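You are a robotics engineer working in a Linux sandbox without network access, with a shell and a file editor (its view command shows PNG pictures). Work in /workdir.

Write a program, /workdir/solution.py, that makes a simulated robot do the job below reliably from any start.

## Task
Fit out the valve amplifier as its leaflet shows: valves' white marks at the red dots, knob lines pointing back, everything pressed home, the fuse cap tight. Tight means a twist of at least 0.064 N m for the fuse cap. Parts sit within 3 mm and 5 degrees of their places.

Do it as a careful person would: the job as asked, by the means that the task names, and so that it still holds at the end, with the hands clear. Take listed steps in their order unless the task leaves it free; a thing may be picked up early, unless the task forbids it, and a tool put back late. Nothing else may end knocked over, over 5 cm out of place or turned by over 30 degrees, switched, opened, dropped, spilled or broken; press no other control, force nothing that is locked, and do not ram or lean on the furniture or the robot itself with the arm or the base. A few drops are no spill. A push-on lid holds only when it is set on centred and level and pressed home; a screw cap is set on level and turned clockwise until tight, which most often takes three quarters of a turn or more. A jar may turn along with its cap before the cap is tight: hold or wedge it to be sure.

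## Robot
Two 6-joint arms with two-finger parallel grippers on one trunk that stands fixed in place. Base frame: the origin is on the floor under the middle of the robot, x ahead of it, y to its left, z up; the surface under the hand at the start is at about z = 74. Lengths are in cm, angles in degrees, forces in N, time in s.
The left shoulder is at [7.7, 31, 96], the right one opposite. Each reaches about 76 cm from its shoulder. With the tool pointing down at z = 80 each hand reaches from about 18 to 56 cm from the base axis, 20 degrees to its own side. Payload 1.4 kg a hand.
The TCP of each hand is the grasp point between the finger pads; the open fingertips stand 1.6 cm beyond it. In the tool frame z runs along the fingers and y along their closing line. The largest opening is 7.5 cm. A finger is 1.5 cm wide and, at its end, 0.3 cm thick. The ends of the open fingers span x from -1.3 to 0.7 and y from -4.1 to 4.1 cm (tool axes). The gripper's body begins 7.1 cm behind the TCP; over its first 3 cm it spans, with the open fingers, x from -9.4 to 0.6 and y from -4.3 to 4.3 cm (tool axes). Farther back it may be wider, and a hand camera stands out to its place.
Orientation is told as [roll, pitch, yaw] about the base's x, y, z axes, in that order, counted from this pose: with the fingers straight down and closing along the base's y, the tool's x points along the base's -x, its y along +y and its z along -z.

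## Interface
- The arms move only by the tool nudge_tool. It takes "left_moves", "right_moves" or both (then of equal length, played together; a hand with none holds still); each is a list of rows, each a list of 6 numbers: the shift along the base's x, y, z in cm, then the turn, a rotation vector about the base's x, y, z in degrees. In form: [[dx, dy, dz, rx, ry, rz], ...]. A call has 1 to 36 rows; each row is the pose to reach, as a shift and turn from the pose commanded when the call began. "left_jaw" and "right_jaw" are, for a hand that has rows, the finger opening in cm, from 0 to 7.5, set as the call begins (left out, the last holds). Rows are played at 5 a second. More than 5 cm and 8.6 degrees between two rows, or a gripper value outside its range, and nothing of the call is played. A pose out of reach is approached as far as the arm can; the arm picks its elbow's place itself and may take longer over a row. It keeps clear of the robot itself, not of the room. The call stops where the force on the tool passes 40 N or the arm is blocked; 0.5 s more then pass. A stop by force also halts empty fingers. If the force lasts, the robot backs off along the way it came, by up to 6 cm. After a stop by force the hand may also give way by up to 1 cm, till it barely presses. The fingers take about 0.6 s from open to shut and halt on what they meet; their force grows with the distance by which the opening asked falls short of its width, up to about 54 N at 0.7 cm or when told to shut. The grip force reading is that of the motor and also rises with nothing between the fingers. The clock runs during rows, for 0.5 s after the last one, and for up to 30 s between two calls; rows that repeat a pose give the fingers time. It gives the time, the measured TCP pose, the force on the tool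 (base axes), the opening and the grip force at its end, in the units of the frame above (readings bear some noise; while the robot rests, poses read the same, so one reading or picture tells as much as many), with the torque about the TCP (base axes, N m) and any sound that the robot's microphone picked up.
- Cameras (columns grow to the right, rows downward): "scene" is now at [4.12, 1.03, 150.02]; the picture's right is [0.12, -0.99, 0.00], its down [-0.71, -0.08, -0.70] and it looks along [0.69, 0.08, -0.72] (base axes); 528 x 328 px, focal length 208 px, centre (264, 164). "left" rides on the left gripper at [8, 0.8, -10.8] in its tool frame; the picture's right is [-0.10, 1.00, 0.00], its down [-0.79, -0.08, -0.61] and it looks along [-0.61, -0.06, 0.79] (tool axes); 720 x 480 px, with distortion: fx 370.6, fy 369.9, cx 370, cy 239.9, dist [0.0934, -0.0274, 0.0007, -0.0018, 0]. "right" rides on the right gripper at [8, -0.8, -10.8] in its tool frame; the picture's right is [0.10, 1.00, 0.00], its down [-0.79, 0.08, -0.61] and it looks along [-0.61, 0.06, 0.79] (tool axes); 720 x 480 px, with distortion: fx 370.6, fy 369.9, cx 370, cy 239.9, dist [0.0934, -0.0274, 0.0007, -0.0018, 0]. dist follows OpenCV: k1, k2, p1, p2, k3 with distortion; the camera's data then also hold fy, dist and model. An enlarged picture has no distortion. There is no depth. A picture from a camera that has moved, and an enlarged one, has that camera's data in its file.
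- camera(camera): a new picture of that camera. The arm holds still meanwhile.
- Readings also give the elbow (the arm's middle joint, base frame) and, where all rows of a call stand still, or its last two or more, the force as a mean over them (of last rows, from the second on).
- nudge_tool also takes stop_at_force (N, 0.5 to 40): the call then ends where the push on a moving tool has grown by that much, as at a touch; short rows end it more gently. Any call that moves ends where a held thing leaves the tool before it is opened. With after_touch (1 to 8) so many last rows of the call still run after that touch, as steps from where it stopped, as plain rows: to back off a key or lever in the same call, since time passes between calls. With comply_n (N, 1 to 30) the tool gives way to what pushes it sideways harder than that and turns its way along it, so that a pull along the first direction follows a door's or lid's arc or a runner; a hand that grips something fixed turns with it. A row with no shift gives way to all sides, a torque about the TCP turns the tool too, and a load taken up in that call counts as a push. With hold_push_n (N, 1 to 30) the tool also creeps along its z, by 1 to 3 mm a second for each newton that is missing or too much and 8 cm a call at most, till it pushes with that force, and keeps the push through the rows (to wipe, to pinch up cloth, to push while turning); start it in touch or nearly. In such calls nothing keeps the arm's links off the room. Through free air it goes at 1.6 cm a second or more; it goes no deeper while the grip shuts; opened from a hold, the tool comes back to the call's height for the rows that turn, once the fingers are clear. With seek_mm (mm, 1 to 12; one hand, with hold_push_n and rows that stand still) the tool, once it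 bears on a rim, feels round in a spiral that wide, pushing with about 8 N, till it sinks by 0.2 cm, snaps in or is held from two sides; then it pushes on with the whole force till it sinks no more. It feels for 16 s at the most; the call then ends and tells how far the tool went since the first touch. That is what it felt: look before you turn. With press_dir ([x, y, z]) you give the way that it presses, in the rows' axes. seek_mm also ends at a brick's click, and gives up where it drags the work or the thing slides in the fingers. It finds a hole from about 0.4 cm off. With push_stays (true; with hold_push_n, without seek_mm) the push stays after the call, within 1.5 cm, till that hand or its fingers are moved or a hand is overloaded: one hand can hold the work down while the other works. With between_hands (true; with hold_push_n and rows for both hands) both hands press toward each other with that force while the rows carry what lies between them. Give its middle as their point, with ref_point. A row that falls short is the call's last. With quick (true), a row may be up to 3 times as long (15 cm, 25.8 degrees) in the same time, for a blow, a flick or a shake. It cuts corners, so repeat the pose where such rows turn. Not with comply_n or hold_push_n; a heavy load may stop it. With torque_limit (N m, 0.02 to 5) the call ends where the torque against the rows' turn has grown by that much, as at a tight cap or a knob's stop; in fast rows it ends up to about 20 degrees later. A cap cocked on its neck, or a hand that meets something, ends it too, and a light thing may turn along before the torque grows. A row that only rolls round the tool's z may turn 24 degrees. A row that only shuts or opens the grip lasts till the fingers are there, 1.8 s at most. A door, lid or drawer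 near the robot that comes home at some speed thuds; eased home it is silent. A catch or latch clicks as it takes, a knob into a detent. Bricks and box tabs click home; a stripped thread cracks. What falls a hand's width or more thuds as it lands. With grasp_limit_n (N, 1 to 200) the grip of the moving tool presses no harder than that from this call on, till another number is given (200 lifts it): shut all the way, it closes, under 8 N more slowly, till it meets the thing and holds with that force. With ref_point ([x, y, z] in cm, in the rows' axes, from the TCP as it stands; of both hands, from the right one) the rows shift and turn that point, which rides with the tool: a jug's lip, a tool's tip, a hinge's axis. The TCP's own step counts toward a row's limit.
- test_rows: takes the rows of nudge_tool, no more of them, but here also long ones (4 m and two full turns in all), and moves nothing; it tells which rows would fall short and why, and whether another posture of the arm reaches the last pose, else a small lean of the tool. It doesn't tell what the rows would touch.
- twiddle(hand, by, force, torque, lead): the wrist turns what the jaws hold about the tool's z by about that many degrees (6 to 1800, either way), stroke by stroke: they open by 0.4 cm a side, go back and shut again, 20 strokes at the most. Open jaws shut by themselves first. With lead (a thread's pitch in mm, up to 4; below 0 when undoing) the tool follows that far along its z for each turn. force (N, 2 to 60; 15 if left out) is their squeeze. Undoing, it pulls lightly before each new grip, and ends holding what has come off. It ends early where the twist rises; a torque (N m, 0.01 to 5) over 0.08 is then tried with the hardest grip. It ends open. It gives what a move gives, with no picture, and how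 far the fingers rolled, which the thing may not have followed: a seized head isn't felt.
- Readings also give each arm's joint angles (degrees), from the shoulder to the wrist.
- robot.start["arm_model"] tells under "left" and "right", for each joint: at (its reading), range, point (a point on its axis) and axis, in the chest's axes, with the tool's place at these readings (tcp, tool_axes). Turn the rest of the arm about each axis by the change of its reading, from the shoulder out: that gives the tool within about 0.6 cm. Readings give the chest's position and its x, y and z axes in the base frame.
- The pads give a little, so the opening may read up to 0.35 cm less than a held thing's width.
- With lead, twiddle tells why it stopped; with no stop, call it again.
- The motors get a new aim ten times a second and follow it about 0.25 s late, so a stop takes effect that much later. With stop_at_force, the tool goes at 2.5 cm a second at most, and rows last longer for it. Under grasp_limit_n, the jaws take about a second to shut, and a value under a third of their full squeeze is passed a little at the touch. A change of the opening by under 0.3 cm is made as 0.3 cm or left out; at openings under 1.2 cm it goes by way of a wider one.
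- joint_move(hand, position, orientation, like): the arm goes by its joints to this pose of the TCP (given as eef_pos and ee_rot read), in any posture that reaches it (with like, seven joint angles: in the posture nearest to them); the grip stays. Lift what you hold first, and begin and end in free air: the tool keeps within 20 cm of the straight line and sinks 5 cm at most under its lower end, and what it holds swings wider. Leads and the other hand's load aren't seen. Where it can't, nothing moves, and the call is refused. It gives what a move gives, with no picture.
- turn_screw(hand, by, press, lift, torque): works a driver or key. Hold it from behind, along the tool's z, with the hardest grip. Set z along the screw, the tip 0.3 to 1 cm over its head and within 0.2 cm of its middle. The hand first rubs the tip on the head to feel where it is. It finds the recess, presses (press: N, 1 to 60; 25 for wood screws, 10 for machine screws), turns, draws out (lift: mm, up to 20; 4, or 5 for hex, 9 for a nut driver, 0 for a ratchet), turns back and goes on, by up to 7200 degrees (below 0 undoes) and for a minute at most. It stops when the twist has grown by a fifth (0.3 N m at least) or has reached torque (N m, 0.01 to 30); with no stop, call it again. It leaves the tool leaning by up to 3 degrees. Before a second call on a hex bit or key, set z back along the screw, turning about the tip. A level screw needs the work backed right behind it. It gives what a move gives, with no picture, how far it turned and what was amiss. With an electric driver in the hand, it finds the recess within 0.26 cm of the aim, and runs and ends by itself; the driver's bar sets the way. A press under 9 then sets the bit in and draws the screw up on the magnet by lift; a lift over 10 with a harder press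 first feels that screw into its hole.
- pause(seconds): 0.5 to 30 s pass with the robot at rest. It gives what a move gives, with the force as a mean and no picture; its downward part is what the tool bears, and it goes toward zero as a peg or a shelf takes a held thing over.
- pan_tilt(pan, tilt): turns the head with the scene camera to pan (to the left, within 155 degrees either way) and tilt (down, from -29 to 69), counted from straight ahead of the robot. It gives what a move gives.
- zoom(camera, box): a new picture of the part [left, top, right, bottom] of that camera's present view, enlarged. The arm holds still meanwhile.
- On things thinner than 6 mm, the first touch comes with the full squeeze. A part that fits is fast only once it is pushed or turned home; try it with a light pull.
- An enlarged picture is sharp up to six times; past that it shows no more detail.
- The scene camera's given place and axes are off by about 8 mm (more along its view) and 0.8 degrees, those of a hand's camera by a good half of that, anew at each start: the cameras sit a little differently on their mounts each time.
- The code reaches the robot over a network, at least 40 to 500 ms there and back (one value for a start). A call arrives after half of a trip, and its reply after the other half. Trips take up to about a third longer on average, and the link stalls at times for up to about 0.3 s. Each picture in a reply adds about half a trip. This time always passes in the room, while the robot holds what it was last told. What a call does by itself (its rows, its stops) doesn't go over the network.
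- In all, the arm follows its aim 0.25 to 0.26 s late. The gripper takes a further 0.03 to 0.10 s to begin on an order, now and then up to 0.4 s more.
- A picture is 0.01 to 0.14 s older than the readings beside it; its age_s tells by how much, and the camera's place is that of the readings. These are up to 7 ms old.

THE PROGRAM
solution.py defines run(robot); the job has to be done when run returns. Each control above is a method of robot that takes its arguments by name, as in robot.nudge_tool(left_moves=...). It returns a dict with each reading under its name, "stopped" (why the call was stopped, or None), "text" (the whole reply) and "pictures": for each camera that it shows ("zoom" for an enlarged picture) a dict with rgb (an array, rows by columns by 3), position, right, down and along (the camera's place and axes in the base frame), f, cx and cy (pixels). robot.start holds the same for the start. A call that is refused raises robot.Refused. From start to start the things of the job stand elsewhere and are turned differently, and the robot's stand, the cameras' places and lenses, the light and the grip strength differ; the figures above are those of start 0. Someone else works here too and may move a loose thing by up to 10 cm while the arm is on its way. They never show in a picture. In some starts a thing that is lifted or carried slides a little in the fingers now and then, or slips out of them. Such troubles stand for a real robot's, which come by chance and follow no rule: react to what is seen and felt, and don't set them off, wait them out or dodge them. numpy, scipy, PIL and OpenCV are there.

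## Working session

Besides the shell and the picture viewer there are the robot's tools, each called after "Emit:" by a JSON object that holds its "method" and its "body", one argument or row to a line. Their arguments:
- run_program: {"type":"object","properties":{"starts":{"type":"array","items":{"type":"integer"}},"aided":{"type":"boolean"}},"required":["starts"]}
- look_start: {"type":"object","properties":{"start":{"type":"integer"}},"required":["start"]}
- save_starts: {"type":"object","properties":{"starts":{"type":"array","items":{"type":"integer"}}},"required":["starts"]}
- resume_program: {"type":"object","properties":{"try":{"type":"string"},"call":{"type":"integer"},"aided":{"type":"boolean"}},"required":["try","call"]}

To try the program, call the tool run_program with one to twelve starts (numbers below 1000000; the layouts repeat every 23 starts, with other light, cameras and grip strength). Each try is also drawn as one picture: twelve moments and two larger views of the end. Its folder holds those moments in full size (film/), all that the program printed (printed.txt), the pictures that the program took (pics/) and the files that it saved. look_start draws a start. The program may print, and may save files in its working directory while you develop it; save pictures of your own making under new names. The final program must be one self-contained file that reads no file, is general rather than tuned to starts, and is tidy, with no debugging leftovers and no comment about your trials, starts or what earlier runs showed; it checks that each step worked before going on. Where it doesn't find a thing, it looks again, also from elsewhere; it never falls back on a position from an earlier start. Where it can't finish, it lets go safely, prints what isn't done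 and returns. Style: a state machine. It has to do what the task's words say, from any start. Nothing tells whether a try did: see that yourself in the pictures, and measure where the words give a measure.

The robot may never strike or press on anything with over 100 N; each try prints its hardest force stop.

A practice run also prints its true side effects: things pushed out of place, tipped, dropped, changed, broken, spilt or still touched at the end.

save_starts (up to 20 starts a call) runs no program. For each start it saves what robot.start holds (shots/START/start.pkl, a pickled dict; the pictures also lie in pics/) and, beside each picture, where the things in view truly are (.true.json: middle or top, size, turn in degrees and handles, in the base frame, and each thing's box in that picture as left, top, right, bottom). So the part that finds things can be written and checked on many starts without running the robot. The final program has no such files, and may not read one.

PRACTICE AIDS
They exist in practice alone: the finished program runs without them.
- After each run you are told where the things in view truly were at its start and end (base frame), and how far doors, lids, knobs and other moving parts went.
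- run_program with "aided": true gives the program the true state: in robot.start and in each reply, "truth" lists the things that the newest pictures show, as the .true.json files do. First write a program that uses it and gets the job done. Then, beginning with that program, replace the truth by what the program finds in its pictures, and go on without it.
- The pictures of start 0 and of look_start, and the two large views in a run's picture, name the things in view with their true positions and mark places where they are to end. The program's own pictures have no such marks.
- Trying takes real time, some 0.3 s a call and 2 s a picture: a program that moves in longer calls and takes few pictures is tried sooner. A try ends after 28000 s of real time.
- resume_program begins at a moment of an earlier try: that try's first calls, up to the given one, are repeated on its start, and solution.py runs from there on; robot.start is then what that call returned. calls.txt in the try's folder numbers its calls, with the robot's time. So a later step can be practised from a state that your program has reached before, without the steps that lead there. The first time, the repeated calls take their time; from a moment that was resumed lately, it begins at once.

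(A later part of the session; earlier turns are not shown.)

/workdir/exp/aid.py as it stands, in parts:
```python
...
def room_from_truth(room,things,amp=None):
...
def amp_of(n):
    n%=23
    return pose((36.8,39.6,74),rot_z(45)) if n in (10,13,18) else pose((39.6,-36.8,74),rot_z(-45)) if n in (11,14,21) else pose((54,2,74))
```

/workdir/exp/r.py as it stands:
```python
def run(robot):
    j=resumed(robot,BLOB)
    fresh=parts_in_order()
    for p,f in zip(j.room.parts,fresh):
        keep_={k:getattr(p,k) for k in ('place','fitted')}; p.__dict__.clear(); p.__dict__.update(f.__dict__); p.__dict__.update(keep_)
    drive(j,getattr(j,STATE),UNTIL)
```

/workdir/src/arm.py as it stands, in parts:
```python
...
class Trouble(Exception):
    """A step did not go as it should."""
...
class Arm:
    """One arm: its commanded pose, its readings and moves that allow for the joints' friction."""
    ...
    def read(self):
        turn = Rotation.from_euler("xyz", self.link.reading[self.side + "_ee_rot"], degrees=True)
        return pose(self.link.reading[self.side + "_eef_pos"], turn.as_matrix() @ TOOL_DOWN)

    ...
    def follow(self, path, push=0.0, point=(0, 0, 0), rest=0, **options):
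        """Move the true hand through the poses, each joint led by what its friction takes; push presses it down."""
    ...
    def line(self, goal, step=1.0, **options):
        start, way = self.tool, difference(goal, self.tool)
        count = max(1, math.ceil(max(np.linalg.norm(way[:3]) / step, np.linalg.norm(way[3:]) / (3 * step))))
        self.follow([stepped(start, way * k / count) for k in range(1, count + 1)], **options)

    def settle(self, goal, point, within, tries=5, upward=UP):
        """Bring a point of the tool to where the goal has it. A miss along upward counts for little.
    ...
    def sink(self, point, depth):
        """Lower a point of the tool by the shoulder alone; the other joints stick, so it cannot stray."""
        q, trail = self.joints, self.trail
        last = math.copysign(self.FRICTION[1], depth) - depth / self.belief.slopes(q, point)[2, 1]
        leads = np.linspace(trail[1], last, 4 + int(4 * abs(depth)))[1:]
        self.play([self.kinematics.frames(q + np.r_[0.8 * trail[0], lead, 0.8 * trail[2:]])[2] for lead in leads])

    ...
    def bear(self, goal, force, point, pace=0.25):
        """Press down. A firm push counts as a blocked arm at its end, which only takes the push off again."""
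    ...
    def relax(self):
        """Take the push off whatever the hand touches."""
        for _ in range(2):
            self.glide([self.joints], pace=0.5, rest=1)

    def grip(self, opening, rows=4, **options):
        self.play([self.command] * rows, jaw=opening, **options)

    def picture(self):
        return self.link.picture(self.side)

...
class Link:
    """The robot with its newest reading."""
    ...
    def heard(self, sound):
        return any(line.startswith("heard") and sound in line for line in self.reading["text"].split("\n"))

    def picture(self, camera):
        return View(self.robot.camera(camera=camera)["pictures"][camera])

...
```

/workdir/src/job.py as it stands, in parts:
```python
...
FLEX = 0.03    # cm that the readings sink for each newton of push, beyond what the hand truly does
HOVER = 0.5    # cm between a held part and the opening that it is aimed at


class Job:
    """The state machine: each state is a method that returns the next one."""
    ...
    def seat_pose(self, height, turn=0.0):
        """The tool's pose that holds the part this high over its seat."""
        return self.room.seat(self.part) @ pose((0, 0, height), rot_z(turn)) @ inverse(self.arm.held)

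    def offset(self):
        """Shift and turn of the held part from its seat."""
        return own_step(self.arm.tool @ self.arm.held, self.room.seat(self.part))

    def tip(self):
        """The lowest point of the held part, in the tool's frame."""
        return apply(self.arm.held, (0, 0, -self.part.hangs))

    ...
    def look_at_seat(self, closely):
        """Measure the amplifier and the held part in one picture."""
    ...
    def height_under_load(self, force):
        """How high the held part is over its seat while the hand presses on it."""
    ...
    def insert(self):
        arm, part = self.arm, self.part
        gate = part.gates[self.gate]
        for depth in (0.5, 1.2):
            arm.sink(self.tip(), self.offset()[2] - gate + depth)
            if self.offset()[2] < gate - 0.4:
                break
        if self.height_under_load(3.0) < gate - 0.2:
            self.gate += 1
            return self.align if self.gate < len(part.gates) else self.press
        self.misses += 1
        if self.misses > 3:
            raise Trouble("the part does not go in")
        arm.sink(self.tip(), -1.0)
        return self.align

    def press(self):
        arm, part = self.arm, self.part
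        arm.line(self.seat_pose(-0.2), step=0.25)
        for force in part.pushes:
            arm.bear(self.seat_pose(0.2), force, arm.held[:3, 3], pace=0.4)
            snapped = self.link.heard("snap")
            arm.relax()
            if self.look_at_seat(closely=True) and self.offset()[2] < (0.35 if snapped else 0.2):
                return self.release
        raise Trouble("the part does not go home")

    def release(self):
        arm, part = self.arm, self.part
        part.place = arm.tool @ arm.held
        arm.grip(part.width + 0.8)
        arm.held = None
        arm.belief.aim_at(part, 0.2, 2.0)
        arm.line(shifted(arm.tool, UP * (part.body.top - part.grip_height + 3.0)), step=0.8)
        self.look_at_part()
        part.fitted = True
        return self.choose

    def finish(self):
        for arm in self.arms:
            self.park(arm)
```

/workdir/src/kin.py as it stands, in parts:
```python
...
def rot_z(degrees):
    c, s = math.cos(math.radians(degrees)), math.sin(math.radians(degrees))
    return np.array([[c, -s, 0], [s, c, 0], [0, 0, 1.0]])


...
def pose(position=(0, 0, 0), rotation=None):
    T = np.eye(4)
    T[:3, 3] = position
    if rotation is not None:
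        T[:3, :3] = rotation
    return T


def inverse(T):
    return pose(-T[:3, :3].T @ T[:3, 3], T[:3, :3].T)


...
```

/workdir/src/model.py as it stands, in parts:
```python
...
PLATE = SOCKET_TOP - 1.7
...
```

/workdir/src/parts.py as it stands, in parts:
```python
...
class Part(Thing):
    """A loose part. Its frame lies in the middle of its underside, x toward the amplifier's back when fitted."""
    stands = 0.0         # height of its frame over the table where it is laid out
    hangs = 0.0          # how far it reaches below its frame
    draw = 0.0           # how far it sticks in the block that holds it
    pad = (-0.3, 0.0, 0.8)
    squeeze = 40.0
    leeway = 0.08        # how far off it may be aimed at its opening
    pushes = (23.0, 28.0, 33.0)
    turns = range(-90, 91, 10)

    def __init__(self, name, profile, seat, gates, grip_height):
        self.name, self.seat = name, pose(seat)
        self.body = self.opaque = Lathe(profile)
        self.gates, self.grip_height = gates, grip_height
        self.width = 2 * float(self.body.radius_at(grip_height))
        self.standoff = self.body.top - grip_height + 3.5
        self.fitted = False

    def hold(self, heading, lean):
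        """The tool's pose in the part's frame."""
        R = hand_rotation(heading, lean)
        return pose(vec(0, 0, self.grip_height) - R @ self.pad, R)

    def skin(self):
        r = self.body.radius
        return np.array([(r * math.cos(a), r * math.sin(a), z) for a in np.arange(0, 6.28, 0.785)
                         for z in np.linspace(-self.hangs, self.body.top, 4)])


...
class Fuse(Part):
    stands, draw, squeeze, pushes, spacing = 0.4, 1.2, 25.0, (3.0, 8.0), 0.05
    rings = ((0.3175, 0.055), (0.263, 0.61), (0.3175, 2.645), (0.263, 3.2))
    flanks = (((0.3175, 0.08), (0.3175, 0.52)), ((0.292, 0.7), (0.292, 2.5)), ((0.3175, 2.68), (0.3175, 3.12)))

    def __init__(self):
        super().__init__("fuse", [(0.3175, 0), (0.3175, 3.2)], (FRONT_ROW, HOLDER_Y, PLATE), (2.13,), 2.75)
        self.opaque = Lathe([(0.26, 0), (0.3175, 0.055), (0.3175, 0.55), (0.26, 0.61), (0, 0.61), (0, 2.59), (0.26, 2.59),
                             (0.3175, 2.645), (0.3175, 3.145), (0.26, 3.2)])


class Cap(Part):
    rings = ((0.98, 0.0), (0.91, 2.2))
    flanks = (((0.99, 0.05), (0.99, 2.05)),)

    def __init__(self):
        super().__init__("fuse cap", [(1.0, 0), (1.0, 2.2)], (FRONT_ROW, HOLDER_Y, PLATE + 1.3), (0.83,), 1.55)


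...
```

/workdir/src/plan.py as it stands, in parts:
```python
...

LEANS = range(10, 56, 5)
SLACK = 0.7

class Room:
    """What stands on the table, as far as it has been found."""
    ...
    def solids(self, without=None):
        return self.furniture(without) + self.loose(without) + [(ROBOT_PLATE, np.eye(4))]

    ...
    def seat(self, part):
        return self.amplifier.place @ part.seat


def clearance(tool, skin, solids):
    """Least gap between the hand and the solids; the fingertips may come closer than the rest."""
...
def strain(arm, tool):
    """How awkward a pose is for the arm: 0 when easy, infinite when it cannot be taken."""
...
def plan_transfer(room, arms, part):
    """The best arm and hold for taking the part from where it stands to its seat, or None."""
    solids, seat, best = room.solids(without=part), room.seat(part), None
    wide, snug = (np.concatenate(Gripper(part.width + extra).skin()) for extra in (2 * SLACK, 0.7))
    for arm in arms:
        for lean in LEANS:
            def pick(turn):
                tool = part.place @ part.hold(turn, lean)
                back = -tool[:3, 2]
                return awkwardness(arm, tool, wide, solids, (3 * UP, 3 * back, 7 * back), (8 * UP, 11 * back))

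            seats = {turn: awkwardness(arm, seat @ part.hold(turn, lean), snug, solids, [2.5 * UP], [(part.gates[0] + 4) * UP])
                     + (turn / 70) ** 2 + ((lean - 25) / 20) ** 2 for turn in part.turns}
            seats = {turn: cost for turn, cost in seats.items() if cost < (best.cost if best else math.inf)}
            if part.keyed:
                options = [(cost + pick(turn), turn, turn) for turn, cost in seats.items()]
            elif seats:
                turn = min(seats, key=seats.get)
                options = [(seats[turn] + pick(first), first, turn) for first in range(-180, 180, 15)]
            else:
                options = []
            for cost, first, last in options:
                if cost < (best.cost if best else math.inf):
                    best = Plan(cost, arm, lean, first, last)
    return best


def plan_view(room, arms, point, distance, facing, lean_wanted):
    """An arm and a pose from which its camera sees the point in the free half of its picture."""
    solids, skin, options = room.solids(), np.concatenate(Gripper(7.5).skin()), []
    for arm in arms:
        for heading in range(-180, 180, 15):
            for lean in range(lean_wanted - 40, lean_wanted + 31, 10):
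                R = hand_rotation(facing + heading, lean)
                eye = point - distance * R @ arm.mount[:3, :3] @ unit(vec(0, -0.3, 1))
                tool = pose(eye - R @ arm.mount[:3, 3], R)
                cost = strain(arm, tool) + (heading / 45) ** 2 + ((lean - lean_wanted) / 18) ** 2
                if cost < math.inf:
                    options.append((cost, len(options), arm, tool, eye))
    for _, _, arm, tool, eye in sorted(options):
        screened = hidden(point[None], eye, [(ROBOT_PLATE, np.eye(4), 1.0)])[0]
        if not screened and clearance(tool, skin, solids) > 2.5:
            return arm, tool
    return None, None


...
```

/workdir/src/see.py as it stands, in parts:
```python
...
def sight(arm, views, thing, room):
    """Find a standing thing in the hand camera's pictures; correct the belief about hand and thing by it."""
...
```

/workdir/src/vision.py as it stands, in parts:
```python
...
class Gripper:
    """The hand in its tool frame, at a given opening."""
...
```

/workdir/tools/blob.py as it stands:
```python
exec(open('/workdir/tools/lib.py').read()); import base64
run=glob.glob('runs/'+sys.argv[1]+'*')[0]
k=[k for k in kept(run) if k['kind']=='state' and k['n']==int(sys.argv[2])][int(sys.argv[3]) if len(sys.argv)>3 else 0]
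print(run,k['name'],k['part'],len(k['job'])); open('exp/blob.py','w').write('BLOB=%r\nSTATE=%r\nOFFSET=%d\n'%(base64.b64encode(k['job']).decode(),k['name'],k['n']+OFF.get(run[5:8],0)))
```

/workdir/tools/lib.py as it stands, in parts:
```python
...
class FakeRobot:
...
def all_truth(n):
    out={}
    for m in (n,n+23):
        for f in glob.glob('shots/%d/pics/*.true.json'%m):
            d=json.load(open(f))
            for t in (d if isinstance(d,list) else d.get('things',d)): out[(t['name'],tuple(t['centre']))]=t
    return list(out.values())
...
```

```bash
cd /workdir && grep -v "      M\|sight amp" runs/023_start0/log.txt | sed -e 's/tr=\[[^]]* \([-0-9.]\+\) *\]/q6=\1/' -e 's/dtool=\[[^]]*\]//' | cut -c1-190
```

```text
   #295 nudge1 t=474 off=[ 0.19 -0.19  1.68 -0.05 -0.21 -0.02] q6=-0.23 Fz=-1 Mz=-0.04 o=1.84/32.6 T(48.0, -6.6, 83.2)/-30/1 
   #296 nudge1 t=475 off=[ 0.08 -0.01  1.57  0.46 -0.06  0.19] q6=-0.27 Fz=0 Mz=-0.02 o=1.84/32.4 T(48.0, -6.4, 83.2)/-30/1 
   #297 nudge1 t=476 off=[ 0.09 -0.07  1.18  0.43  0.07 -0.07] q6=-0.02 Fz=2 Mz=0.02 o=1.84/32.3 T(48.0, -6.4, 82.8)/-30/0 
  #299 held fuse cap 0.97/67  dheld=[-0.17  0.1  -0.08  0.31  0.13 -0.  ] off=[-0.04  0.05  1.18  0.68  0.11  0.03] 0.1s
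   #300 nudge1 t=479 off=[ 0.13 -0.03  1.22  0.4  -0.31  0.12] q6=-0.04 Fz=2 Mz=0.01 o=1.84/31.8 T(48.1, -6.6, 82.8)/-30/1 
   #301 nudge1 t=480 off=[ 0.05 -0.09  1.16  0.16 -0.04 -0.19] q6=0.09 Fz=1 Mz=0.06 o=1.84/32.5 T(48.0, -6.6, 82.7)/-30/1 
   #303 nudge1 t=482 off=[ 0.01 -0.04  1.07  0.48 -0.11  0.11] q6=0.18 Fz=0 Mz=-0.07 o=1.84/32.0 T(48.0, -6.5, 82.7)/-30/1 
   #305 nudge6 t=484 off=[-0.01  0.05  0.52  0.63  0.13  0.12] q6=0.16 Fz=0 Mz=0.01 o=1.84/32.5 T(48.0, -6.5, 82.1)/-30/0 
   #306 nudge6 t=486 off=[-0.01  0.04  0.32  0.84  0.47  0.12] q6=0.12 Fz=3 Mz=-0.03 o=1.84/32.6 T(48.0, -6.5, 81.9)/-30/0 
  #307 height 0.29 read 0.32 at 3 N T(48.0, -6.5, 81.9)/-30/0
   #308 nudge6 t=489 off=[-0.09  0.09  0.24  0.6   0.26  0.07] q6=-0.01 Fz=6 Mz=0.02 o=1.84/32.2 T(48.0, -6.5, 81.9)/-30/0 
  #309 height 0.29 read 0.24 at 5 N T(48.0, -6.5, 81.9)/-30/0
[(-60, np.float64(inf)), (-50, np.float64(inf)), (-40, np.float64(5.0)), (-30, np.float64(inf)), (-20, np.float64(7.7)), (-10, np.float64(1.1)), (0, np.float64(0.4)), (10, np.float64(0.5)), 
   #310 nudge4 t=491 off=[  0.02   0.05   0.32  -0.02   0.18 -11.7 ] q6=-0.48 Fz=3 Mz=0.05 o=1.84/32.1 T(48.0, -6.5, 81.9)/-42/0 
   #311 nudge3 t=493 off=[ -0.     0.     0.3    0.01   0.14 -19.58] q6=-0.65 Fz=4 Mz=0.09 o=1.84/32.0 T(48.0, -6.5, 81.9)/-50/0 
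   #312 nudge3 t=494 off=[ -0.03  -0.05   0.29  -0.15   0.11 -27.93] q6=-0.39 Fz=3 Mz=0.07 o=1.84/32.4 T(48.0, -6.5, 81.9)/-59/0 
   #313 nudge3 t=496 off=[  0.    -0.12   0.39  -0.3   -0.03 -27.93] q6=-0.05 Fz=2 Mz=0.02 o=1.84/31.9 T(48.0, -6.5, 81.9)/-59/0 
   #314 nudge2 t=497 off=[ -0.01  -0.15   0.4   -0.3   -0.03 -27.93] q6=-0.03 Fz=-1 Mz=0.02 o=1.84/32.8 T(48.0, -6.5, 81.9)/-59/0 
  #316 held fuse cap 0.99/67  dheld=[-0.05  0.02  0.02  0.12  0.47 -0.  ] off=[ -0.02   0.04   0.31   0.28   0.43 -27.89] 0.1s
   #317 nudge4 t=500 off=[ -0.02   0.03   0.31   0.28   0.43 -27.89] q6=-0.04 Fz=0 Mz=-0.02 o=3.06/0.0 T(48.0, -6.5, 81.9)/-59/0 
   #318 nudge16 t=504 off=[-0.1  -0.01  0.03  0.37  0.09 50.03] q6=0.11 Fz=1 Mz=-0.02 o=3.06/0.1 T(48.0, -6.5, 81.9)/-59/0 
   #319 nudge1 t=506 off=[-0.06 -0.04 -0.08  0.36 -0.01 50.03] q6=0.09 Fz=0 Mz=-0.03 o=3.06/0.1 T(48.0, -6.5, 81.9)/-59/0 
   #320 nudge1 t=507 off=[ 0.04  0.1  -0.1   0.62 -0.67 50.15] q6=0.06 Fz=-0 Mz=0.03 o=3.06/0.1 T(48.0, -6.5, 81.9)/-59/0 
   #321 nudge1 t=508 off=[-0.04  0.09  0.4   0.54 -0.56 50.1 ] q6=0.05 Fz=-0 Mz=-0.03 o=3.06/0.1 T(48.0, -6.5, 81.9)/-59/0 
   #322 nudge1 t=509 off=[ 0.04 -0.01  0.42  0.04 -0.39 50.07] q6=0.09 Fz=0 Mz=0.01 o=3.06/0.0 T(48.0, -6.5, 81.9)/-59/0 
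   #323 nudge6 t=512 off=[ 0.03  0.01  0.46  0.21 -0.41 50.08] q6=0.08 Fz=-0 Mz=0.04 o=1.87/14.5 T(48.0, -6.5, 81.9)/-59/0 
   #324 nudge8 t=514 off=[ 0.04  0.14  0.27  0.24 -0.02 22.13] q6=-0.24 Fz=1 Mz=0.07 o=1.87/14.6 T(48.0, -6.5, 81.9)/-87/0 
   #325 nudge8 t=517 off=[-0.    0.06  0.16  0.12  0.11 -5.61] q6=-0.59 Fz=2 Mz=0.04 o=1.87/15.1 T(48.0, -6.5, 81.9)/245/0 
   #326 nudge7 t=519 off=[ -0.1    0.08  -0.03   0.16   0.32 -29.69] q6=-0.52 Fz=3 Mz=0.05 o=1.87/14.8 T(48.0, -6.5, 81.9)/221/0 
   #327 nudge3 t=520 off=[ -0.09  -0.     0.09   0.     0.18 -29.89] q6=0.13 Fz=1 Mz=-0.02 o=1.87/14.6 T(48.0, -6.5, 81.9)/221/0 
   #328 nudge2 t=522 off=[ -0.09  -0.01   0.09   0.01   0.18 -29.89] q6=-0.01 Fz=1 Mz=0.01 o=1.87/14.0 T(48.0, -6.5, 81.9)/221/0 
  #330 held fuse cap 1.00/65  dheld=[ 0.02 -0.01  0.18 -0.1   0.48 -0.01] off=[ -0.01   0.01   0.26   0.09   0.63 -29.86] 0.3s
   #331 nudge4 t=525 off=[ -0.01   0.01   0.26   0.09   0.63 -29.86] q6=-0.01 Fz=0 Mz=0.01 o=2.99/0.0 T(48.0, -6.5, 81.9)/221/0 
   #332 nudge16 t=529 off=[-0.03  0.04  0.2   0.26 -0.01 49.67] q6=0.63 Fz=0 Mz=-0.03 o=2.99/0.0 T(48.0, -6.5, 81.9)/221/0 
   #333 nudge6 t=532 off=[-0.06 -0.05 -0.56  0.46  0.17 49.88] q6=0.3 Fz=0 Mz=-0.04 o=1.91/15.4 T(48.0, -6.5, 81.9)/221/0 
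   #334 nudge8 t=534 off=[-0.03  0.06 -0.72  0.28  0.3  22.08] q6=-0.32 Fz=0 Mz=0.06 o=1.87/14.5 T(48.0, -6.5, 81.9)/193/0 
   #335 nudge8 t=537 off=[ 0.01  0.08 -0.81  0.27  0.14 -5.65] q6=-0.5 Fz=0 Mz=0.03 o=1.87/14.0 T(48.0, -6.5, 81.9)/166/0 
   #336 nudge7 t=539 off=[ -0.06   0.12  -0.99   0.21   0.31 -29.57] q6=-0.58 Fz=1 Mz=0.11 o=1.87/14.5 T(48.0, -6.5, 81.8)/143/0 
   #337 nudge3 t=541 off=[ -0.05   0.02  -0.94   0.2    0.18 -29.52] q6=-0.12 Fz=1 Mz=-0.02 o=1.87/14.7 T(48.0, -6.5, 81.8)/144/0 
   #338 nudge2 t=542 off=[ -0.07  -0.    -0.93   0.2    0.18 -29.52] q6=-0.03 Fz=1 Mz=-0.01 o=1.87/14.5 T(48.0, -6.5, 81.8)/144/0 
  #340 held fuse cap 0.55/65  dheld=[-0.05  0.08 -0.21  0.7  -1.57 -0.01] off=[ -0.04   0.14  -1.17   0.57  -1.58 -29.55] 0.3s
   #341 nudge4 t=545 off=[ -0.05   0.11  -1.15   0.5   -1.52 -29.7 ] q6=0.08 Fz=0 Mz=0.03 o=2.99/0.1 T(48.0, -6.5, 81.8)/144/0 
   #342 nudge16 t=549 off=[-0.09  0.05 -1.22  0.21  0.13 49.88] q6=0.36 Fz=-0 Mz=-0.06 o=2.99/0.1 T(48.0, -6.5, 81.8)/142/0 
   #343 nudge1 t=550 off=[ 0.03 -0.04 -1.33 -0.09 -0.15 49.82] q6=0.36 Fz=1 Mz=-0.01 o=2.99/0.0 T(48.0, -6.5, 81.8)/142/0 
   #344 nudge6 t=553 off=[ 0.06  0.05 -1.31  0.2  -0.6  49.84] q6=0.4 Fz=1 Mz=0.03 o=1.91/17.5 T(48.0, -6.5, 81.8)/142/0 
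   #345 nudge8 t=556 off=[ 0.12  0.15 -1.46  0.29 -0.2  22.37] q6=-0.41 Fz=-0 Mz=0.1 o=1.87/15.0 T(48.0, -6.5, 81.8)/111/0 
   #346 nudge8 t=558 off=[-0.03  0.18 -1.56  0.82 -0.15 -4.7 ] q6=-1.26 Fz=2 Mz=0.31 o=1.87/14.7 T(48.0, -6.5, 81.8)/86/0 
   #347 nudge7 t=561 off=[ -0.9    1.12  -1.19   1.35   2.64 -29.47] q6=-0.43 Fz=6 Mz=0.01 o=1.87/14.3 T(48.0, -6.5, 81.8)/54/0 
   #348 nudge3 t=562 off=[ -0.92   1.14  -1.06   1.35   2.64 -29.47] q6=0. Fz=0 Mz=-0.04 o=1.87/14.6 T(48.0, -6.5, 81.8)/54/0 
   #349 nudge2 t=564 off=[ -0.91   1.16  -1.06   1.35   2.64 -29.47] q6=0.02 Fz=-1 Mz=0.04 o=1.87/14.5 T(48.0, -6.5, 81.8)/54/0 
  #351 held fuse cap 0.59/75  dheld=[ 0.48 -0.05  0.48  1.47 -0.86 -0.24] off=[ -0.39   0.97  -0.64   2.71   1.35 -29.59] 0.3s
   #352 nudge4 t=567 off=[ -0.45   0.91  -0.61   2.77   1.42 -29.69] q6=0.04 Fz=0 Mz=0.01 o=2.95/0.0 T(48.0, -6.5, 81.8)/55/0 
   #353 nudge16 t=571 off=[-0.08  0.02 -0.81  0.5   0.2  49.97] q6=0.24 Fz=-0 Mz=-0.04 o=2.95/0.0 T(48.0, -6.5, 81.8)/54/0 
   #354 nudge6 t=578 off=[-0.16  0.19 -0.81  0.92  0.05 49.93] q6=0.33 Fz=1 Mz=0.0 o=1.94/9.8 T(48.0, -6.5, 81.8)/53/0 
   #355 nudge8 t=580 off=[-0.05  0.35 -0.93  0.91 -0.31 22.29] q6=-0.26 Fz=1 Mz=0.12 o=1.91/14.2 T(48.0, -6.5, 81.8)/18/0 
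   #356 nudge8 t=583 off=[-0.06  0.44 -1.05  1.33 -0.03 -5.89] q6=0.08 Fz=3 Mz=0.06 o=1.91/15.2 T(48.0, -6.5, 81.8)/-17/0 
   #357 nudge7 t=585 off=[ -0.24   0.99  -0.91   1.89   1.47 -29.04] q6=-0.46 Fz=2 Mz=0.07 o=1.87/13.7 T(48.0, -6.5, 81.8)/-28/0 
   #358 nudge3 t=587 off=[ -0.23   0.98  -0.86   2.15   1.33 -29.38] q6=0.39 Fz=0 Mz=-0.04 o=1.87/12.7 T(48.0, -6.5, 81.8)/-27/0 
   #359 nudge2 t=588 off=[ -0.21   1.01  -0.86   2.15   1.34 -29.29] q6=-0.07 Fz=1 Mz=-0.03 o=1.87/13.1 T(48.0, -6.5, 81.8)/-27/0 
  #361 held fuse cap 0.69/66  dheld=[ 0.09 -0.03  0.05  0.81  0.24 -0.03] off=[ -0.28   0.81  -0.79   2.91   1.45 -29.57] 0.3s
   #362 nudge4 t=591 off=[ -0.56   0.67  -0.77   2.8    1.83 -30.16] q6=0.2 Fz=-0 Mz=-0.03 o=2.99/0.0 T(48.0, -6.5, 81.8)/-26/0 
   #363 nudge16 t=596 off=[ 0.04  0.1  -0.8   0.32 -0.37 49.97] q6=0.38 Fz=1 Mz=-0.03 o=2.99/0.4 T(48.0, -6.5, 81.8)/-26/0 
   #364 nudge1 t=597 off=[ 0.12 -0.   -0.7   0.06 -0.35 49.91] q6=0.68 Fz=3 Mz=0.04 o=2.99/0.4 T(48.0, -6.5, 81.8)/-26/0 
   #365 nudge1 t=598 off=[ 0.05  0.1  -0.72  0.12  0.27 50.52] q6=0.34 Fz=2 Mz=0.02 o=2.99/0.7 T(48.0, -6.5, 81.8)/-26/0 
   #366 nudge1 t=599 off=[-0.05 -0.02 -0.79  0.29  0.35 49.72] q6=0.11 Fz=1 Mz=0.02 o=2.99/0.0 T(48.0, -6.5, 81.8)/-26/0 
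   #367 nudge6 t=606 off=[-0.15  0.16 -0.78  0.98  0.28 49.44] q6=0.48 Fz=2 Mz=0.01 o=1.98/10.5 T(48.0, -6.5, 81.8)/-27/0 
   #368 nudge8 t=608 off=[-0.16  0.33 -0.92  1.53 -0.18 21.8 ] q6=0.18 Fz=3 Mz=0.1 o=1.91/13.5 T(48.0, -6.5, 81.8)/-69/0 
   #369 nudge8 t=611 off=[-0.25  0.5  -1.02  1.46  0.05 -6.  ] q6=0.13 Fz=2 Mz=0.06 o=1.91/14.8 T(48.0, -6.5, 81.7)/250/0 
   #370 nudge7 t=613 off=[ -0.26   0.74  -1.1    1.47   0.71 -29.21] q6=-0.49 Fz=4 Mz=0.08 o=1.91/13.8 T(48.0, -6.5, 81.7)/230/0 
   #371 nudge3 t=615 off=[ -0.26   0.67  -0.99   1.46   0.56 -29.56] q6=0.3 Fz=-1 Mz=0.02 o=1.91/13.7 T(48.0, -6.5, 81.7)/230/0 
   #372 nudge2 t=616 off=[ -0.3    0.63  -0.99   1.53   0.5  -29.51] q6=-0.1 Fz=-0 Mz=-0.01 o=1.91/14.1 T(48.0, -6.5, 81.7)/230/0 
  #374 held fuse cap 0.61/68  dheld=[-0.05  0.02  0.14  1.1   1.25 -0.1 ] off=[ -0.28   0.75  -0.87   3.09   1.42 -29.54] 0.3s
   #375 nudge4 t=619 off=[ -0.58   0.6   -0.82   3.11   1.8  -30.2 ] q6=0.22 Fz=0 Mz=-0.07 o=3.02/0.0 T(48.0, -6.5, 81.7)/230/0 
   #376 nudge16 t=623 off=[ 0.34  0.08 -0.61 -0.29 -0.63 50.06] q6=0.53 Fz=0 Mz=-0.05 o=3.02/0.0 T(48.0, -6.5, 81.7)/224/0 
   #377 nudge1 t=624 off=[ 0.14  0.03 -0.6  -0.15  0.09 50.12] q6=0.5 Fz=1 Mz=-0.02 o=3.02/0.1 T(48.0, -6.5, 81.7)/224/0 
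   #378 nudge1 t=625 off=[ 0.13  0.02 -0.57 -0.15  0.09 50.12] q6=0.38 Fz=1 Mz=-0.01 o=3.02/0.2 T(48.0, -6.5, 81.7)/224/0 
   #379 nudge1 t=626 off=[ 0.14  0.04 -0.59 -0.22  0.2  50.17] q6=0.28 Fz=1 Mz=-0.02 o=3.02/0.3 T(48.0, -6.5, 81.7)/224/0 
   #380 nudge1 t=628 off=[-0.14  0.   -0.61  0.18  0.99 49.79] q6=-0.11 Fz=1 Mz=0.03 o=3.02/0.3 T(48.0, -6.5, 81.7)/224/0 
   #381 nudge1 t=629 off=[-0.07  0.08 -0.58  0.16  0.68 49.79] q6=0.03 Fz=0 Mz=0.01 o=3.02/0.0 T(48.0, -6.5, 81.7)/224/0 
   #382 nudge6 t=636 off=[-0.13  0.17 -0.57  0.57  0.44 49.87] q6=-0.05 Fz=0 Mz=0.05 o=2.02/10.7 T(48.0, -6.5, 81.7)/224/0 
   #383 nudge8 t=638 off=[-0.05  0.29 -0.72  1.01 -0.39 21.96] q6=0.07 Fz=3 Mz=0.09 o=1.94/13.3 T(48.0, -6.5, 81.7)/184/0 
   #384 nudge8 t=640 off=[-0.15  0.46 -0.85  1.68 -0.29 -6.23] q6=0.51 Fz=3 Mz=0.04 o=1.91/12.4 T(48.0, -6.5, 81.7)/143/0 
   #385 nudge7 t=643 off=[ -0.05   0.57  -1.     1.62   0.26 -29.64] q6=0.02 Fz=4 Mz=0.1 o=1.94/13.5 T(48.0, -6.5, 81.7)/120/0 
   #386 nudge3 t=644 off=[ -0.07   0.48  -0.93   1.88   0.14 -29.88] q6=0.2 Fz=2 Mz=0.02 o=1.94/14.2 T(48.0, -6.5, 81.7)/120/0 
   #387 nudge2 t=645 off=[ -0.08   0.47  -0.93   1.88   0.15 -29.88] q6=-0.01 Fz=1 Mz=0.02 o=1.94/13.1 T(48.0, -6.5, 81.7)/120/0 
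  #389 held fuse cap 0.64/67  dheld=[-0.02 -0.07 -0.12  0.27  0.7  -0.12] off=[ -0.14   0.46  -1.05   2.39   0.78 -29.97] 0.4s
   #390 nudge4 t=649 off=[ -0.47   0.27  -1.03   2.41   1.03 -30.57] q6=0.22 Fz=0 Mz=-0.04 o=3.02/0.0 T(48.0, -6.5, 81.7)/120/0 
   #391 nudge16 t=653 off=[ 0.35  0.07 -0.67 -0.06 -0.57 50.18] q6=0.4 Fz=1 Mz=-0.06 o=3.02/0.1 T(48.0, -6.5, 81.7)/120/0 
   #392 nudge1 t=654 off=[ 0.26 -0.01 -0.7  -0.21 -0.35 50.27] q6=0.39 Fz=1 Mz=-0.04 o=3.02/0.0 T(48.0, -6.5, 81.7)/120/0 
   #393 nudge1 t=655 off=[ 0.13 -0.01 -0.71 -0.09  0.06 50.23] q6=0.25 Fz=2 Mz=0.01 o=3.02/0.2 T(48.0, -6.5, 81.7)/120/0 
   #394 nudge1 t=656 off=[-0.14 -0.03 -0.72  0.15  0.97 49.94] q6=0.29 Fz=1 Mz=0.01 o=3.02/0.1 T(48.0, -6.5, 81.7)/120/0 
   #395 nudge1 t=657 off=[ 0.04 -0.09 -0.68 -0.06  0.37 50.13] q6=0.11 Fz=1 Mz=-0.01 o=3.02/0.1 T(48.0, -6.5, 81.7)/120/0 
   #396 nudge1 t=658 off=[ 0.02 -0.07 -0.7   0.02  0.36 50.08] q6=0.14 Fz=2 Mz=-0.04 o=3.02/0.0 T(48.0, -6.5, 81.7)/120/0 
   #397 nudge6 t=665 off=[ 0.03  0.27 -0.7   1.37 -0.4  49.45] q6=1.14 Fz=2 Mz=-0.06 o=1.94/35.6 T(48.0, -6.5, 81.7)/116/1 
   #398 nudge8 t=668 off=[-0.05  0.27 -0.86  1.43 -1.03 21.67] q6=0.51 Fz=4 Mz=0.22 o=1.87/32.3 T(48.0, -6.5, 81.7)/78/1 
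   #399 nudge8 t=670 off=[-0.    0.28 -0.88  1.68 -0.83 -6.54] q6=0.86 Fz=3 Mz=0.09 o=1.87/32.5 T(48.0, -6.5, 81.7)/47/1 
   #400 nudge7 t=672 off=[  0.     0.39  -1.06   2.09  -0.09 -29.79] q6=0.19 Fz=5 Mz=0.11 o=1.91/33.1 T(48.0, -6.5, 81.6)/25/1 
   #401 nudge3 t=674 off=[  0.01   0.34  -0.94   2.32  -0.34 -29.88] q6=0.12 Fz=0 Mz=0.03 o=1.91/33.4 T(48.0, -6.5, 81.6)/25/1 
   #402 nudge2 t=675 off=[ -0.01   0.3   -0.92   2.58  -0.45 -29.91] q6=0.05 Fz=1 Mz=-0.01 o=1.87/32.5 T(48.0, -6.5, 81.6)/25/0 
  #404 held fuse cap 0.62/53  dheld=[-0.08 -0.03 -0.17 -0.3   0.31 -0.08] off=[ -0.09   0.31  -1.12   2.36  -0.09 -29.98] 0.3s
   #405 nudge4 t=678 off=[ -0.16   0.22  -1.14   2.35  -0.09 -30.18] q6=0.13 Fz=1 Mz=-0.01 o=2.99/0.0 T(48.0, -6.5, 81.6)/26/0 
   #406 nudge16 t=683 off=[ 0.35  0.1  -0.9  -0.15 -0.54 50.23] q6=0.35 Fz=1 Mz=-0.09 o=2.99/0.0 T(48.0, -6.5, 81.6)/26/0 
   #407 nudge1 t=684 off=[ 0.24  0.05 -0.88 -0.06 -0.44 50.19] q6=0.2 Fz=1 Mz=0.05 o=2.99/0.1 T(48.0, -6.5, 81.6)/26/0 
   #408 nudge1 t=685 off=[ 0.03 -0.03 -0.89 -0.08  0.39 49.94] q6=0.23 Fz=0 Mz=-0.05 o=2.99/0.0 T(48.0, -6.5, 81.6)/26/0 
   #409 nudge6 t=692 off=[-0.06  0.07 -0.85  0.87 -0.13 48.91] q6=1.4 Fz=2 Mz=-0.05 o=1.94/36.0 T(48.0, -6.5, 81.6)/23/1 
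   #410 nudge8 t=694 off=[ 0.    0.18 -0.98  1.05 -0.85 22.3 ] q6=-0.22 Fz=3 Mz=0.19 o=1.87/33.4 T(48.0, -6.5, 81.6)/-13/1 
   #411 nudge8 t=696 off=[ 0.24  0.03 -1.06  1.38 -1.09 -5.88] q6=0.21 Fz=2 Mz=0.16 o=1.87/33.0 T(48.0, -6.5, 81.6)/-26/0 
   #412 nudge7 t=699 off=[  0.33  -0.23  -1.22   0.89  -1.35 -29.52] q6=-0.44 Fz=3 Mz=0.33 o=1.87/34.4 T(48.0, -6.5, 81.6)/-30/0 
   #413 nudge3 t=700 off=[  0.41  -0.28  -1.13   1.05  -1.66 -29.59] q6=0.14 Fz=-0 Mz=0.16 o=1.87/33.7 T(48.0, -6.5, 81.6)/-30/0 
   #414 nudge2 t=702 off=[  0.4   -0.3   -1.12   1.11  -1.72 -29.64] q6=0.04 Fz=-0 Mz=0.07 o=1.87/33.3 T(48.0, -6.5, 81.6)/-30/0 
  #416 held fuse cap 0.44/51  dheld=[0. 0. 0. 0. 0. 0.] off=[  0.32  -0.35  -1.12   1.14  -1.67 -29.77] 0.3s
   #417 nudge4 t=705 off=[  0.12  -0.49  -1.11   1.08  -1.49 -30.18] q6=0.17 Fz=0 Mz=-0.02 o=2.99/0.1 T(48.0, -6.5, 81.6)/-30/0 
   #418 nudge16 t=709 off=[ 0.32  0.02 -0.89 -0.44 -0.71 50.13] q6=0.38 Fz=0 Mz=-0.05 o=2.99/0.1 T(48.0, -6.5, 81.6)/-30/0 
   #419 nudge1 t=710 off=[ 0.05  0.04 -0.9   0.12 -0.03 49.88] q6=0.38 Fz=1 Mz=-0.06 o=2.99/0.1 T(48.0, -6.5, 81.6)/-30/0 
   #420 nudge6 t=717 off=[ 0.02  0.09 -0.85  0.42 -0.38 49.51] q6=0.82 Fz=2 Mz=0.18 o=1.94/36.2 T(48.0, -6.5, 81.6)/-30/1 
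   #421 nudge4 t=718 off=[-0.04  0.07 -0.89  0.37 -0.06 49.65] q6=0.6 Fz=1 Mz=-0.05 o=2.95/0.2 T(48.0, -6.5, 81.6)/-30/0 
   #422 nudge4 t=720 off=[-0.17  0.15  2.72  0.74  0.32 49.58] q6=0.28 Fz=-1 Mz=0.0 o=2.95/0.1 T(48.0, -6.5, 81.6)/-30/0 
```

```bash
cd /workdir && grep "np.float" runs/023_start0/log.txt | sed 's/np.float64//g'; sed -n '/#317 /,/#336 /p' runs/023_start0/log.txt | grep -v "held\|sight" | cut -c1-175
```

```text
[(-60, (inf)), (-50, (inf)), (-40, (5.0)), (-30, (inf)), (-20, (7.7)), (-10, (1.1)), (0, (0.4)), (10, (0.5)), (20, (0.6)), (30, (0.9)), (40, (1.5)), (50, inf), (60, inf), (70, inf), (80, inf), (90, inf)]
   #317 nudge4 t=500 off=[ -0.02   0.03   0.31   0.28   0.43 -27.89] tr=[-0.04 -0.04  0.1  -0.05 -0.02 -0.04] Fz=0 Mz=-0.02 o=3.06/0.0 T(48.0, -6.5, 81.9)/-59/0 
   #318 nudge16 t=504 off=[-0.1  -0.01  0.03  0.37  0.09 50.03] tr=[ 0.1  -0.02  0.8  -0.42  0.24  0.11] Fz=1 Mz=-0.02 o=3.06/0.1 T(48.0, -6.5, 81.9)/-59/0 
   #319 nudge1 t=506 off=[-0.06 -0.04 -0.08  0.36 -0.01 50.03] tr=[ 0.06 -0.15  0.63 -0.45  0.49  0.09] Fz=0 Mz=-0.03 o=3.06/0.1 T(48.0, -6.5, 81.9)/-59/0 
   #320 nudge1 t=507 off=[ 0.04  0.1  -0.1   0.62 -0.67 50.15] tr=[-0.01 -0.08  0.24 -0.17  0.11  0.06] Fz=-0 Mz=0.03 o=3.06/0.1 T(48.0, -6.5, 81.9)/-59/0 
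   #321 nudge1 t=508 off=[-0.04  0.09  0.4   0.54 -0.56 50.1 ] tr=[-0.03 -0.65  0.74 -0.45 -0.36  0.05] Fz=-0 Mz=-0.03 o=3.06/0.1 T(48.0, -6.5, 81.9)/-59/0 
   #322 nudge1 t=509 off=[ 0.04 -0.01  0.42  0.04 -0.39 50.07] tr=[ 0.07 -0.01 -0.4   0.2  -0.24  0.09] Fz=0 Mz=0.01 o=3.06/0.0 T(48.0, -6.5, 81.9)/-59/0 
   #323 nudge6 t=512 off=[ 0.03  0.01  0.46  0.21 -0.41 50.08] tr=[ 0.05 -0.48  0.66 -0.54 -0.32  0.08] Fz=-0 Mz=0.04 o=1.87/14.5 T(48.0, -6.5, 81.9)/-59/0 
   #324 nudge8 t=514 off=[ 0.04  0.14  0.27  0.24 -0.02 22.13] tr=[-0.12  0.31  1.08  0.79 -0.95 -0.24] Fz=1 Mz=0.07 o=1.87/14.6 T(48.0, -6.5, 81.9)/-87/0 
      M [-0.1, -0.09, 0.07] [-0.2  0.2  1.4]
   #325 nudge8 t=517 off=[-0.    0.06  0.16  0.12  0.11 -5.61] tr=[-0.2   0.24  1.02  1.23 -0.6  -0.59] Fz=2 Mz=0.04 o=1.87/15.1 T(48.0, -6.5, 81.9)/245/0 
      M [-0.06, -0.01, 0.04] [ 1.7 -2.   2.4]
   #326 nudge7 t=519 off=[ -0.1    0.08  -0.03   0.16   0.32 -29.69] tr=[-0.24  1.77  0.26  1.85 -0.16 -0.52] Fz=3 Mz=0.05 o=1.87/14.8 T(48.0, -6.5, 81.9)/221/0 
      M [-0.03, 0.0, 0.05] [-4.6  3.9  3.1]
   #327 nudge3 t=520 off=[ -0.09  -0.     0.09   0.     0.18 -29.89] tr=[-0.01  0.1   0.03  0.03  0.16  0.13] Fz=1 Mz=-0.02 o=1.87/14.6 T(48.0, -6.5, 81.9)/221/0 
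   #328 nudge2 t=522 off=[ -0.09  -0.01   0.09   0.01   0.18 -29.89] tr=[-0.01 -0.02  0.03 -0.01 -0.   -0.01] Fz=1 Mz=0.01 o=1.87/14.0 T(48.0, -6.5, 81.9)/221/0 
   #331 nudge4 t=525 off=[ -0.01   0.01   0.26   0.09   0.63 -29.86] tr=[-0.01 -0.02  0.03 -0.01 -0.   -0.01] Fz=0 Mz=0.01 o=2.99/0.0 T(48.0, -6.5, 81.9)/221/0 
   #332 nudge16 t=529 off=[-0.03  0.04  0.2   0.26 -0.01 49.67] tr=[ 0.19  0.85 -0.47  0.37  0.29  0.63] Fz=0 Mz=-0.03 o=2.99/0.0 T(48.0, -6.5, 81.9)/221/0 
   #333 nudge6 t=532 off=[-0.06 -0.05 -0.56  0.46  0.17 49.88] tr=[ 0.13 -0.43  0.42  0.36  0.33  0.3 ] Fz=0 Mz=-0.04 o=1.91/15.4 T(48.0, -6.5, 81.9)/221/0 
   #334 nudge8 t=534 off=[-0.03  0.06 -0.72  0.28  0.3  22.08] tr=[-0.15 -0.54  0.63  1.85 -0.76 -0.32] Fz=0 Mz=0.06 o=1.87/14.5 T(48.0, -6.5, 81.9)/193/0 
      M [0.02, -0.02, 0.06] [ 2.  -1.7  0. ]
   #335 nudge8 t=537 off=[ 0.01  0.08 -0.81  0.27  0.14 -5.65] tr=[-0.2  -0.6   0.45  2.54 -0.69 -0.5 ] Fz=0 Mz=0.03 o=1.87/14.0 T(48.0, -6.5, 81.9)/166/0 
      M [-0.04, 0.03, 0.03] [ 4.2 -3.7  0.2]
   #336 nudge7 t=539 off=[ -0.06   0.12  -0.99   0.21   0.31 -29.57] tr=[-0.2   1.04 -0.54  3.41 -0.3  -0.58] Fz=1 Mz=0.11 o=1.87/14.5 T(48.0, -6.5, 81.8)/143/0 
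```

```bash
cd /workdir
cat > tools/caprange.py <<'E'
exec(open('/workdir/tools/lib.py').read())
for n in map(int,sys.argv[1:]):
    link=Link(FakeRobot(n)); arms=[Arm(link,s) for s in ('left','right')]
    room=Room(); room_from_truth(room,all_truth(n),amp_of(n))
    for p in room.parts[:6]: p.place=room.seat(p)
    cap=room.parts[6]; solids=room.solids(without=cap); skin=np.concatenate(Gripper(3).skin())
    print(n,'        ',' '.join('%4d'%t for t in range(-90,91,10)))
    for a in arms:
        for lean in (10,20,30,40,50):
            Ts=[room.seat(cap)@cap.hold(t,lean) for t in range(-90,91,10)]
            print(a.side[0],lean,'gap  ',' '.join('%4.1f'%clearance(T,skin,solids) if strain(a,T)<9 else '   -' for T in Ts))
E
python3 tools/caprange.py 0 10 11
```

```text
0           -90  -80  -70  -60  -50  -40  -30  -20  -10    0   10   20   30   40   50   60   70   80   90
l 10 gap      -    -    -    -    -    -    -    -    -    -    -    -    -    -    -    -    -    -    -
l 20 gap      -    -    -    - -0.7 -0.5  0.4    -    -    -    -    -    -    -    -    -    -    -    -
l 30 gap   -0.6 -0.5  0.4  0.2  0.3  0.9  1.3  1.3  1.3  1.3  1.3    -    -    -    -    -    -    -    -
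l 40 gap   -1.4 -0.5  0.3  1.0  1.3  1.3  1.3  1.3  1.3  1.3  1.3  1.3    -    -    -    -    -    -    -
l 50 gap   -1.3 -0.6  0.5  1.2  1.3  1.3  1.3  1.3  1.3  1.3  1.3  1.3    -    -    -    -    -    -    -
r 10 gap      - -0.6 -0.3 -0.6 -0.8 -1.1 -0.4 -0.8 -0.3 -0.3 -0.8 -0.5 -1.0 -0.8 -0.7 -0.3 -0.6 -0.6 -0.9
r 20 gap      -  0.1  0.0 -0.2 -0.7 -0.5  0.4  0.2  0.7  0.4  0.2  0.3 -0.3 -0.8 -0.4 -0.1  0.1 -0.5 -0.5
r 30 gap      -    -  0.4  0.2  0.3  0.9  1.3  1.3  1.3  1.3  1.3  1.3  1.0  0.4  0.2  0.5  0.4  0.3 -0.3
r 40 gap      -    -    -  1.0  1.3  1.3  1.3  1.3  1.3  1.3  1.3  1.3  1.3  1.3  1.3  1.1  1.0  0.7  0.3
r 50 gap      -    -    -  1.2  1.3  1.3  1.3  1.3  1.3  1.3  1.3  1.3  1.3  1.3  1.3  1.3  1.3  1.3  0.8
10           -90  -80  -70  -60  -50  -40  -30  -20  -10    0   10   20   30   40   50   60   70   80   90
l 10 gap   -0.4 -0.6 -0.3 -0.6 -0.8 -1.1 -0.4 -0.8 -0.3 -0.3 -0.8 -0.5 -1.0 -0.8 -0.7 -0.3    -    -    -
l 20 gap   -0.5  0.1  0.0 -0.2 -0.7 -0.5  0.4  0.2  0.7  0.4  0.2  0.3 -0.3 -0.8 -0.4 -0.1    -    -    -
l 30 gap   -0.6 -0.5  0.4  0.2  0.3  0.9  1.3  1.3  1.3  1.3  1.3  1.3  1.0  0.4  0.2    -    -    -    -
l 40 gap   -1.4 -0.5  0.3  1.0  1.3  1.3  1.3  1.3  1.3  1.3  1.3  1.3  1.3  1.3    -    -    -    -    -
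l 50 gap   -1.3 -0.6  0.5  1.2  1.3  1.3  1.3  1.3  1.3  1.3  1.3  1.3  1.3  1.3    -    -    -    -    -
r 10 gap      -    -    -    -    -    -    -    -    -    -    -    -    -    -    -    -    -    -    -
r 20 gap      -    -    -    -    -    -    -    -    -    -    -    -    -    -    -    -    -    -    -
r 30 gap      -    -    -    -    -    -    -    -    -    -    -    -    -    -    -    -    -    -    -
r 40 gap      -    -    -    -    -    -    -    -    -    -    -    -    -    -    -    -    -    -    -
r 50 gap      -    -    -    -    -    -    -    -    -  1.3  1.3  1.3  1.3    -    -    -    -    -    -
11           -90  -80  -70  -60  -50  -40  -30  -20  -10    0   10   20   30   40   50   60   70   80   90
l 10 gap      -    -    -    -    -    -    -    -    -    -    -    -    -    -    -    -    -    -    -
l 20 gap      -    -    -    -    -    -    -    -    -    -    -    -    -    -    -    -    -    -    -
l 30 gap      -    -    -    -    -    -    -    -    -    -    -    -    -    -    -    -    -    -    -
l 40 gap      -    -    -    -    -    -    -    -    -    -    -    -    -    -    -    -    -    -    -
l 50 gap      -    -    -    -    -    -    -    -    -    -    -    -    -    -    -    -    -    -    -
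r 10 gap   -0.4 -0.6 -0.3 -0.6 -0.8 -1.1 -0.4 -0.8 -0.3 -0.3 -0.8 -0.5 -1.0 -0.8 -0.7 -0.3 -0.6 -0.6 -0.9
r 20 gap      -  0.1  0.0 -0.2 -0.7 -0.5  0.4  0.2  0.7  0.4  0.2  0.3 -0.3 -0.8 -0.4 -0.1  0.1 -0.5 -0.5
r 30 gap      -    -  0.4  0.2  0.3  0.9  1.3  1.3  1.3  1.1 -0.4 -1.2 -1.2 -1.2 -1.2 -1.2  0.4  0.3 -0.3
r 40 gap      -    -    -  1.0  1.3  1.3  1.3  1.3  1.3  0.7 -0.8 -0.9 -0.9 -0.9 -0.9 -0.9  0.5  0.7  0.3
r 50 gap      -    -    -    -  1.3  1.3  1.3  1.3  1.3  1.3    -    -    -    -  0.9  1.2  1.3  1.3  0.8
```

```bash
cd /workdir && python3 - <<'E'
s=open('src/job.py').read()
s=s.replace('''            return self.align if self.gate < len(part.gates) else self.press
''','''            return self.align if self.gate < len(part.gates) else getattr(self, part.fastening)
''')
a=s.index('    def press(self):'); b=s.index('    def release(self):')
s=s[:a]+'''    def press(self):
        arm, part = self.arm, self.part
        arm.line(self.seat_pose(0.0), step=0.25)
        for force in (23.0, 28.0, 33.0):
            arm.bear(self.seat_pose(0.2), force, self.tip(), pace=0.4)
            snapped = self.link.heard("snap")
            arm.relax()
            if self.look_at_seat(closely=True) and self.offset()[2] < (0.35 if snapped else 0.2):
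                return self.release
        raise Trouble("the part does not go home")

    def lower(self):
        """Take the fuse as far down its bore as the fingers can; it slides the rest of the way."""
        self.arm.line(self.seat_pose(0.55), step=0.25)
        if self.height_under_load(2.0) > 1.1:
            raise Trouble("the fuse sticks in its holder")
        self.arm.relax()
        return self.release

    def set_on(self):
        """Bring the cap down on the start of its thread."""
        self.arm.sink(self.tip(), self.offset()[2] + 0.5)
        if self.height_under_load(3.0) > THREAD + 0.2:
            raise Trouble("the cap does not reach its thread")
        self.heading, self.turned = self.plan.seat_heading, 0.0
        self.sweep = plan_sweep(self.room, self.arm, self.part, self.plan)
        return self.screw

    def screw(self):
        """One clockwise stroke. On a tight cap the fingers slip, and the twist stays high."""
        arm, seat = self.arm, self.room.seat(self.part)
        start, stroke = inverse(seat) @ arm.tool, self.heading - self.sweep[0]
        path = [seat @ pose(rotation=rot_z(-turn)) @ start for turn in np.linspace(0, stroke, 2 + int(stroke / 4))[1:]]
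        for leg in np.array_split(path, 3):
            arm.follow(leg, push=2.5, point=self.tip(), rest=1)
        self.turned += stroke
        arm.relax()
        return self.regrip if self.turned < 900 else self.release

    def regrip(self):
        arm, part, (low, high) = self.arm, self.part, self.sweep
        rise = max(THREAD - PITCH * self.turned / 360, 0.0) + 0.1
        path = [self.room.seat(part) @ pose((0, 0, rise)) @ part.hold(heading, self.plan.lean)
                for heading in np.linspace(low, high, 2 + int((high - low) / 6))]
        arm.grip(part.width + 1.0)
        arm.follow(path[1:])
        sight(arm, [arm.picture()], self.room.amplifier, self.room)
        arm.settle(path[-1], part.pad, 0.1, 3)
        arm.relax()
        arm.grip(0, rows=5, grasp_limit_n=part.squeeze)
        self.heading = high
        arm.held = inverse(arm.tool) @ self.room.seat(part) @ pose((0, 0, rise - 0.1))
        return self.screw

'''+s[b:]
s=s.replace('''that it is aimed at
''','''that it is aimed at
THREAD, PITCH = 0.3, 0.15    # cm that the fuse cap sinks on its thread: in all, and in one turn
''')
open('src/job.py','w').write(s)
s=open('src/parts.py').read()
s=s.replace("    pushes = (23.0, 28.0, 33.0)\n","    fastening = \"press\"  # the state that makes it fast\n    leans = range(10, 56, 5)\n")
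s=s.replace("stands, draw, squeeze, pushes, spacing = 0.4, 1.2, 25.0, (3.0, 8.0), 0.05","stands, draw, squeeze, spacing, fastening = 0.4, 1.2, 25.0, 0.05, \"lower\"")
s=s.replace("class Cap(Part):\n","class Cap(Part):\n    fastening, leans = \"set_on\", (35, 40)\n")
open('src/parts.py','w').write(s)
s=open('src/plan.py').read()
s=s.replace("LEANS = range(10, 56, 5)\n","").replace("for lean in LEANS:","for lean in part.leans:")
s=s.replace('''def plan_view(''','''def plan_sweep(room, arm, part, plan):
    """The range of headings through which the hand can turn the part on its seat."""
    solids, skin = room.solids(without=part), np.concatenate(Gripper(part.width + 1.0).skin())

    def limit(step):
        heading = plan.seat_heading
        while abs(heading - plan.seat_heading) < 60:
            tool = room.seat(part) @ part.hold(heading + step, plan.lean)
            if strain(arm, tool) > 3 or clearance(tool, skin, solids) < 0.9:
                break
            heading += step
        return heading

    return limit(-5), limit(5)


def plan_view(''')
open('src/plan.py','w').write(s)
E
cat > exp/u.py <<'E'
UNTIL=None
_rg=Job.regrip
def regrip(j):
    j.part.squeeze=40 if j.turned<790 else 200
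    return _rg(j)
Job.regrip=regrip
E
sed -i 's/    drive(j,getattr/    for p in j.room.parts:\n        if p.fitted: p.place=j.room.seat(p)\n    drive(j,getattr/' exp/r.py
python3 tools/blob.py 022 273 1 && ./b.sh exp/blob.py exp/u.py exp/r.py
```

```text
runs/022_start0 approach fuse cap 25715
```

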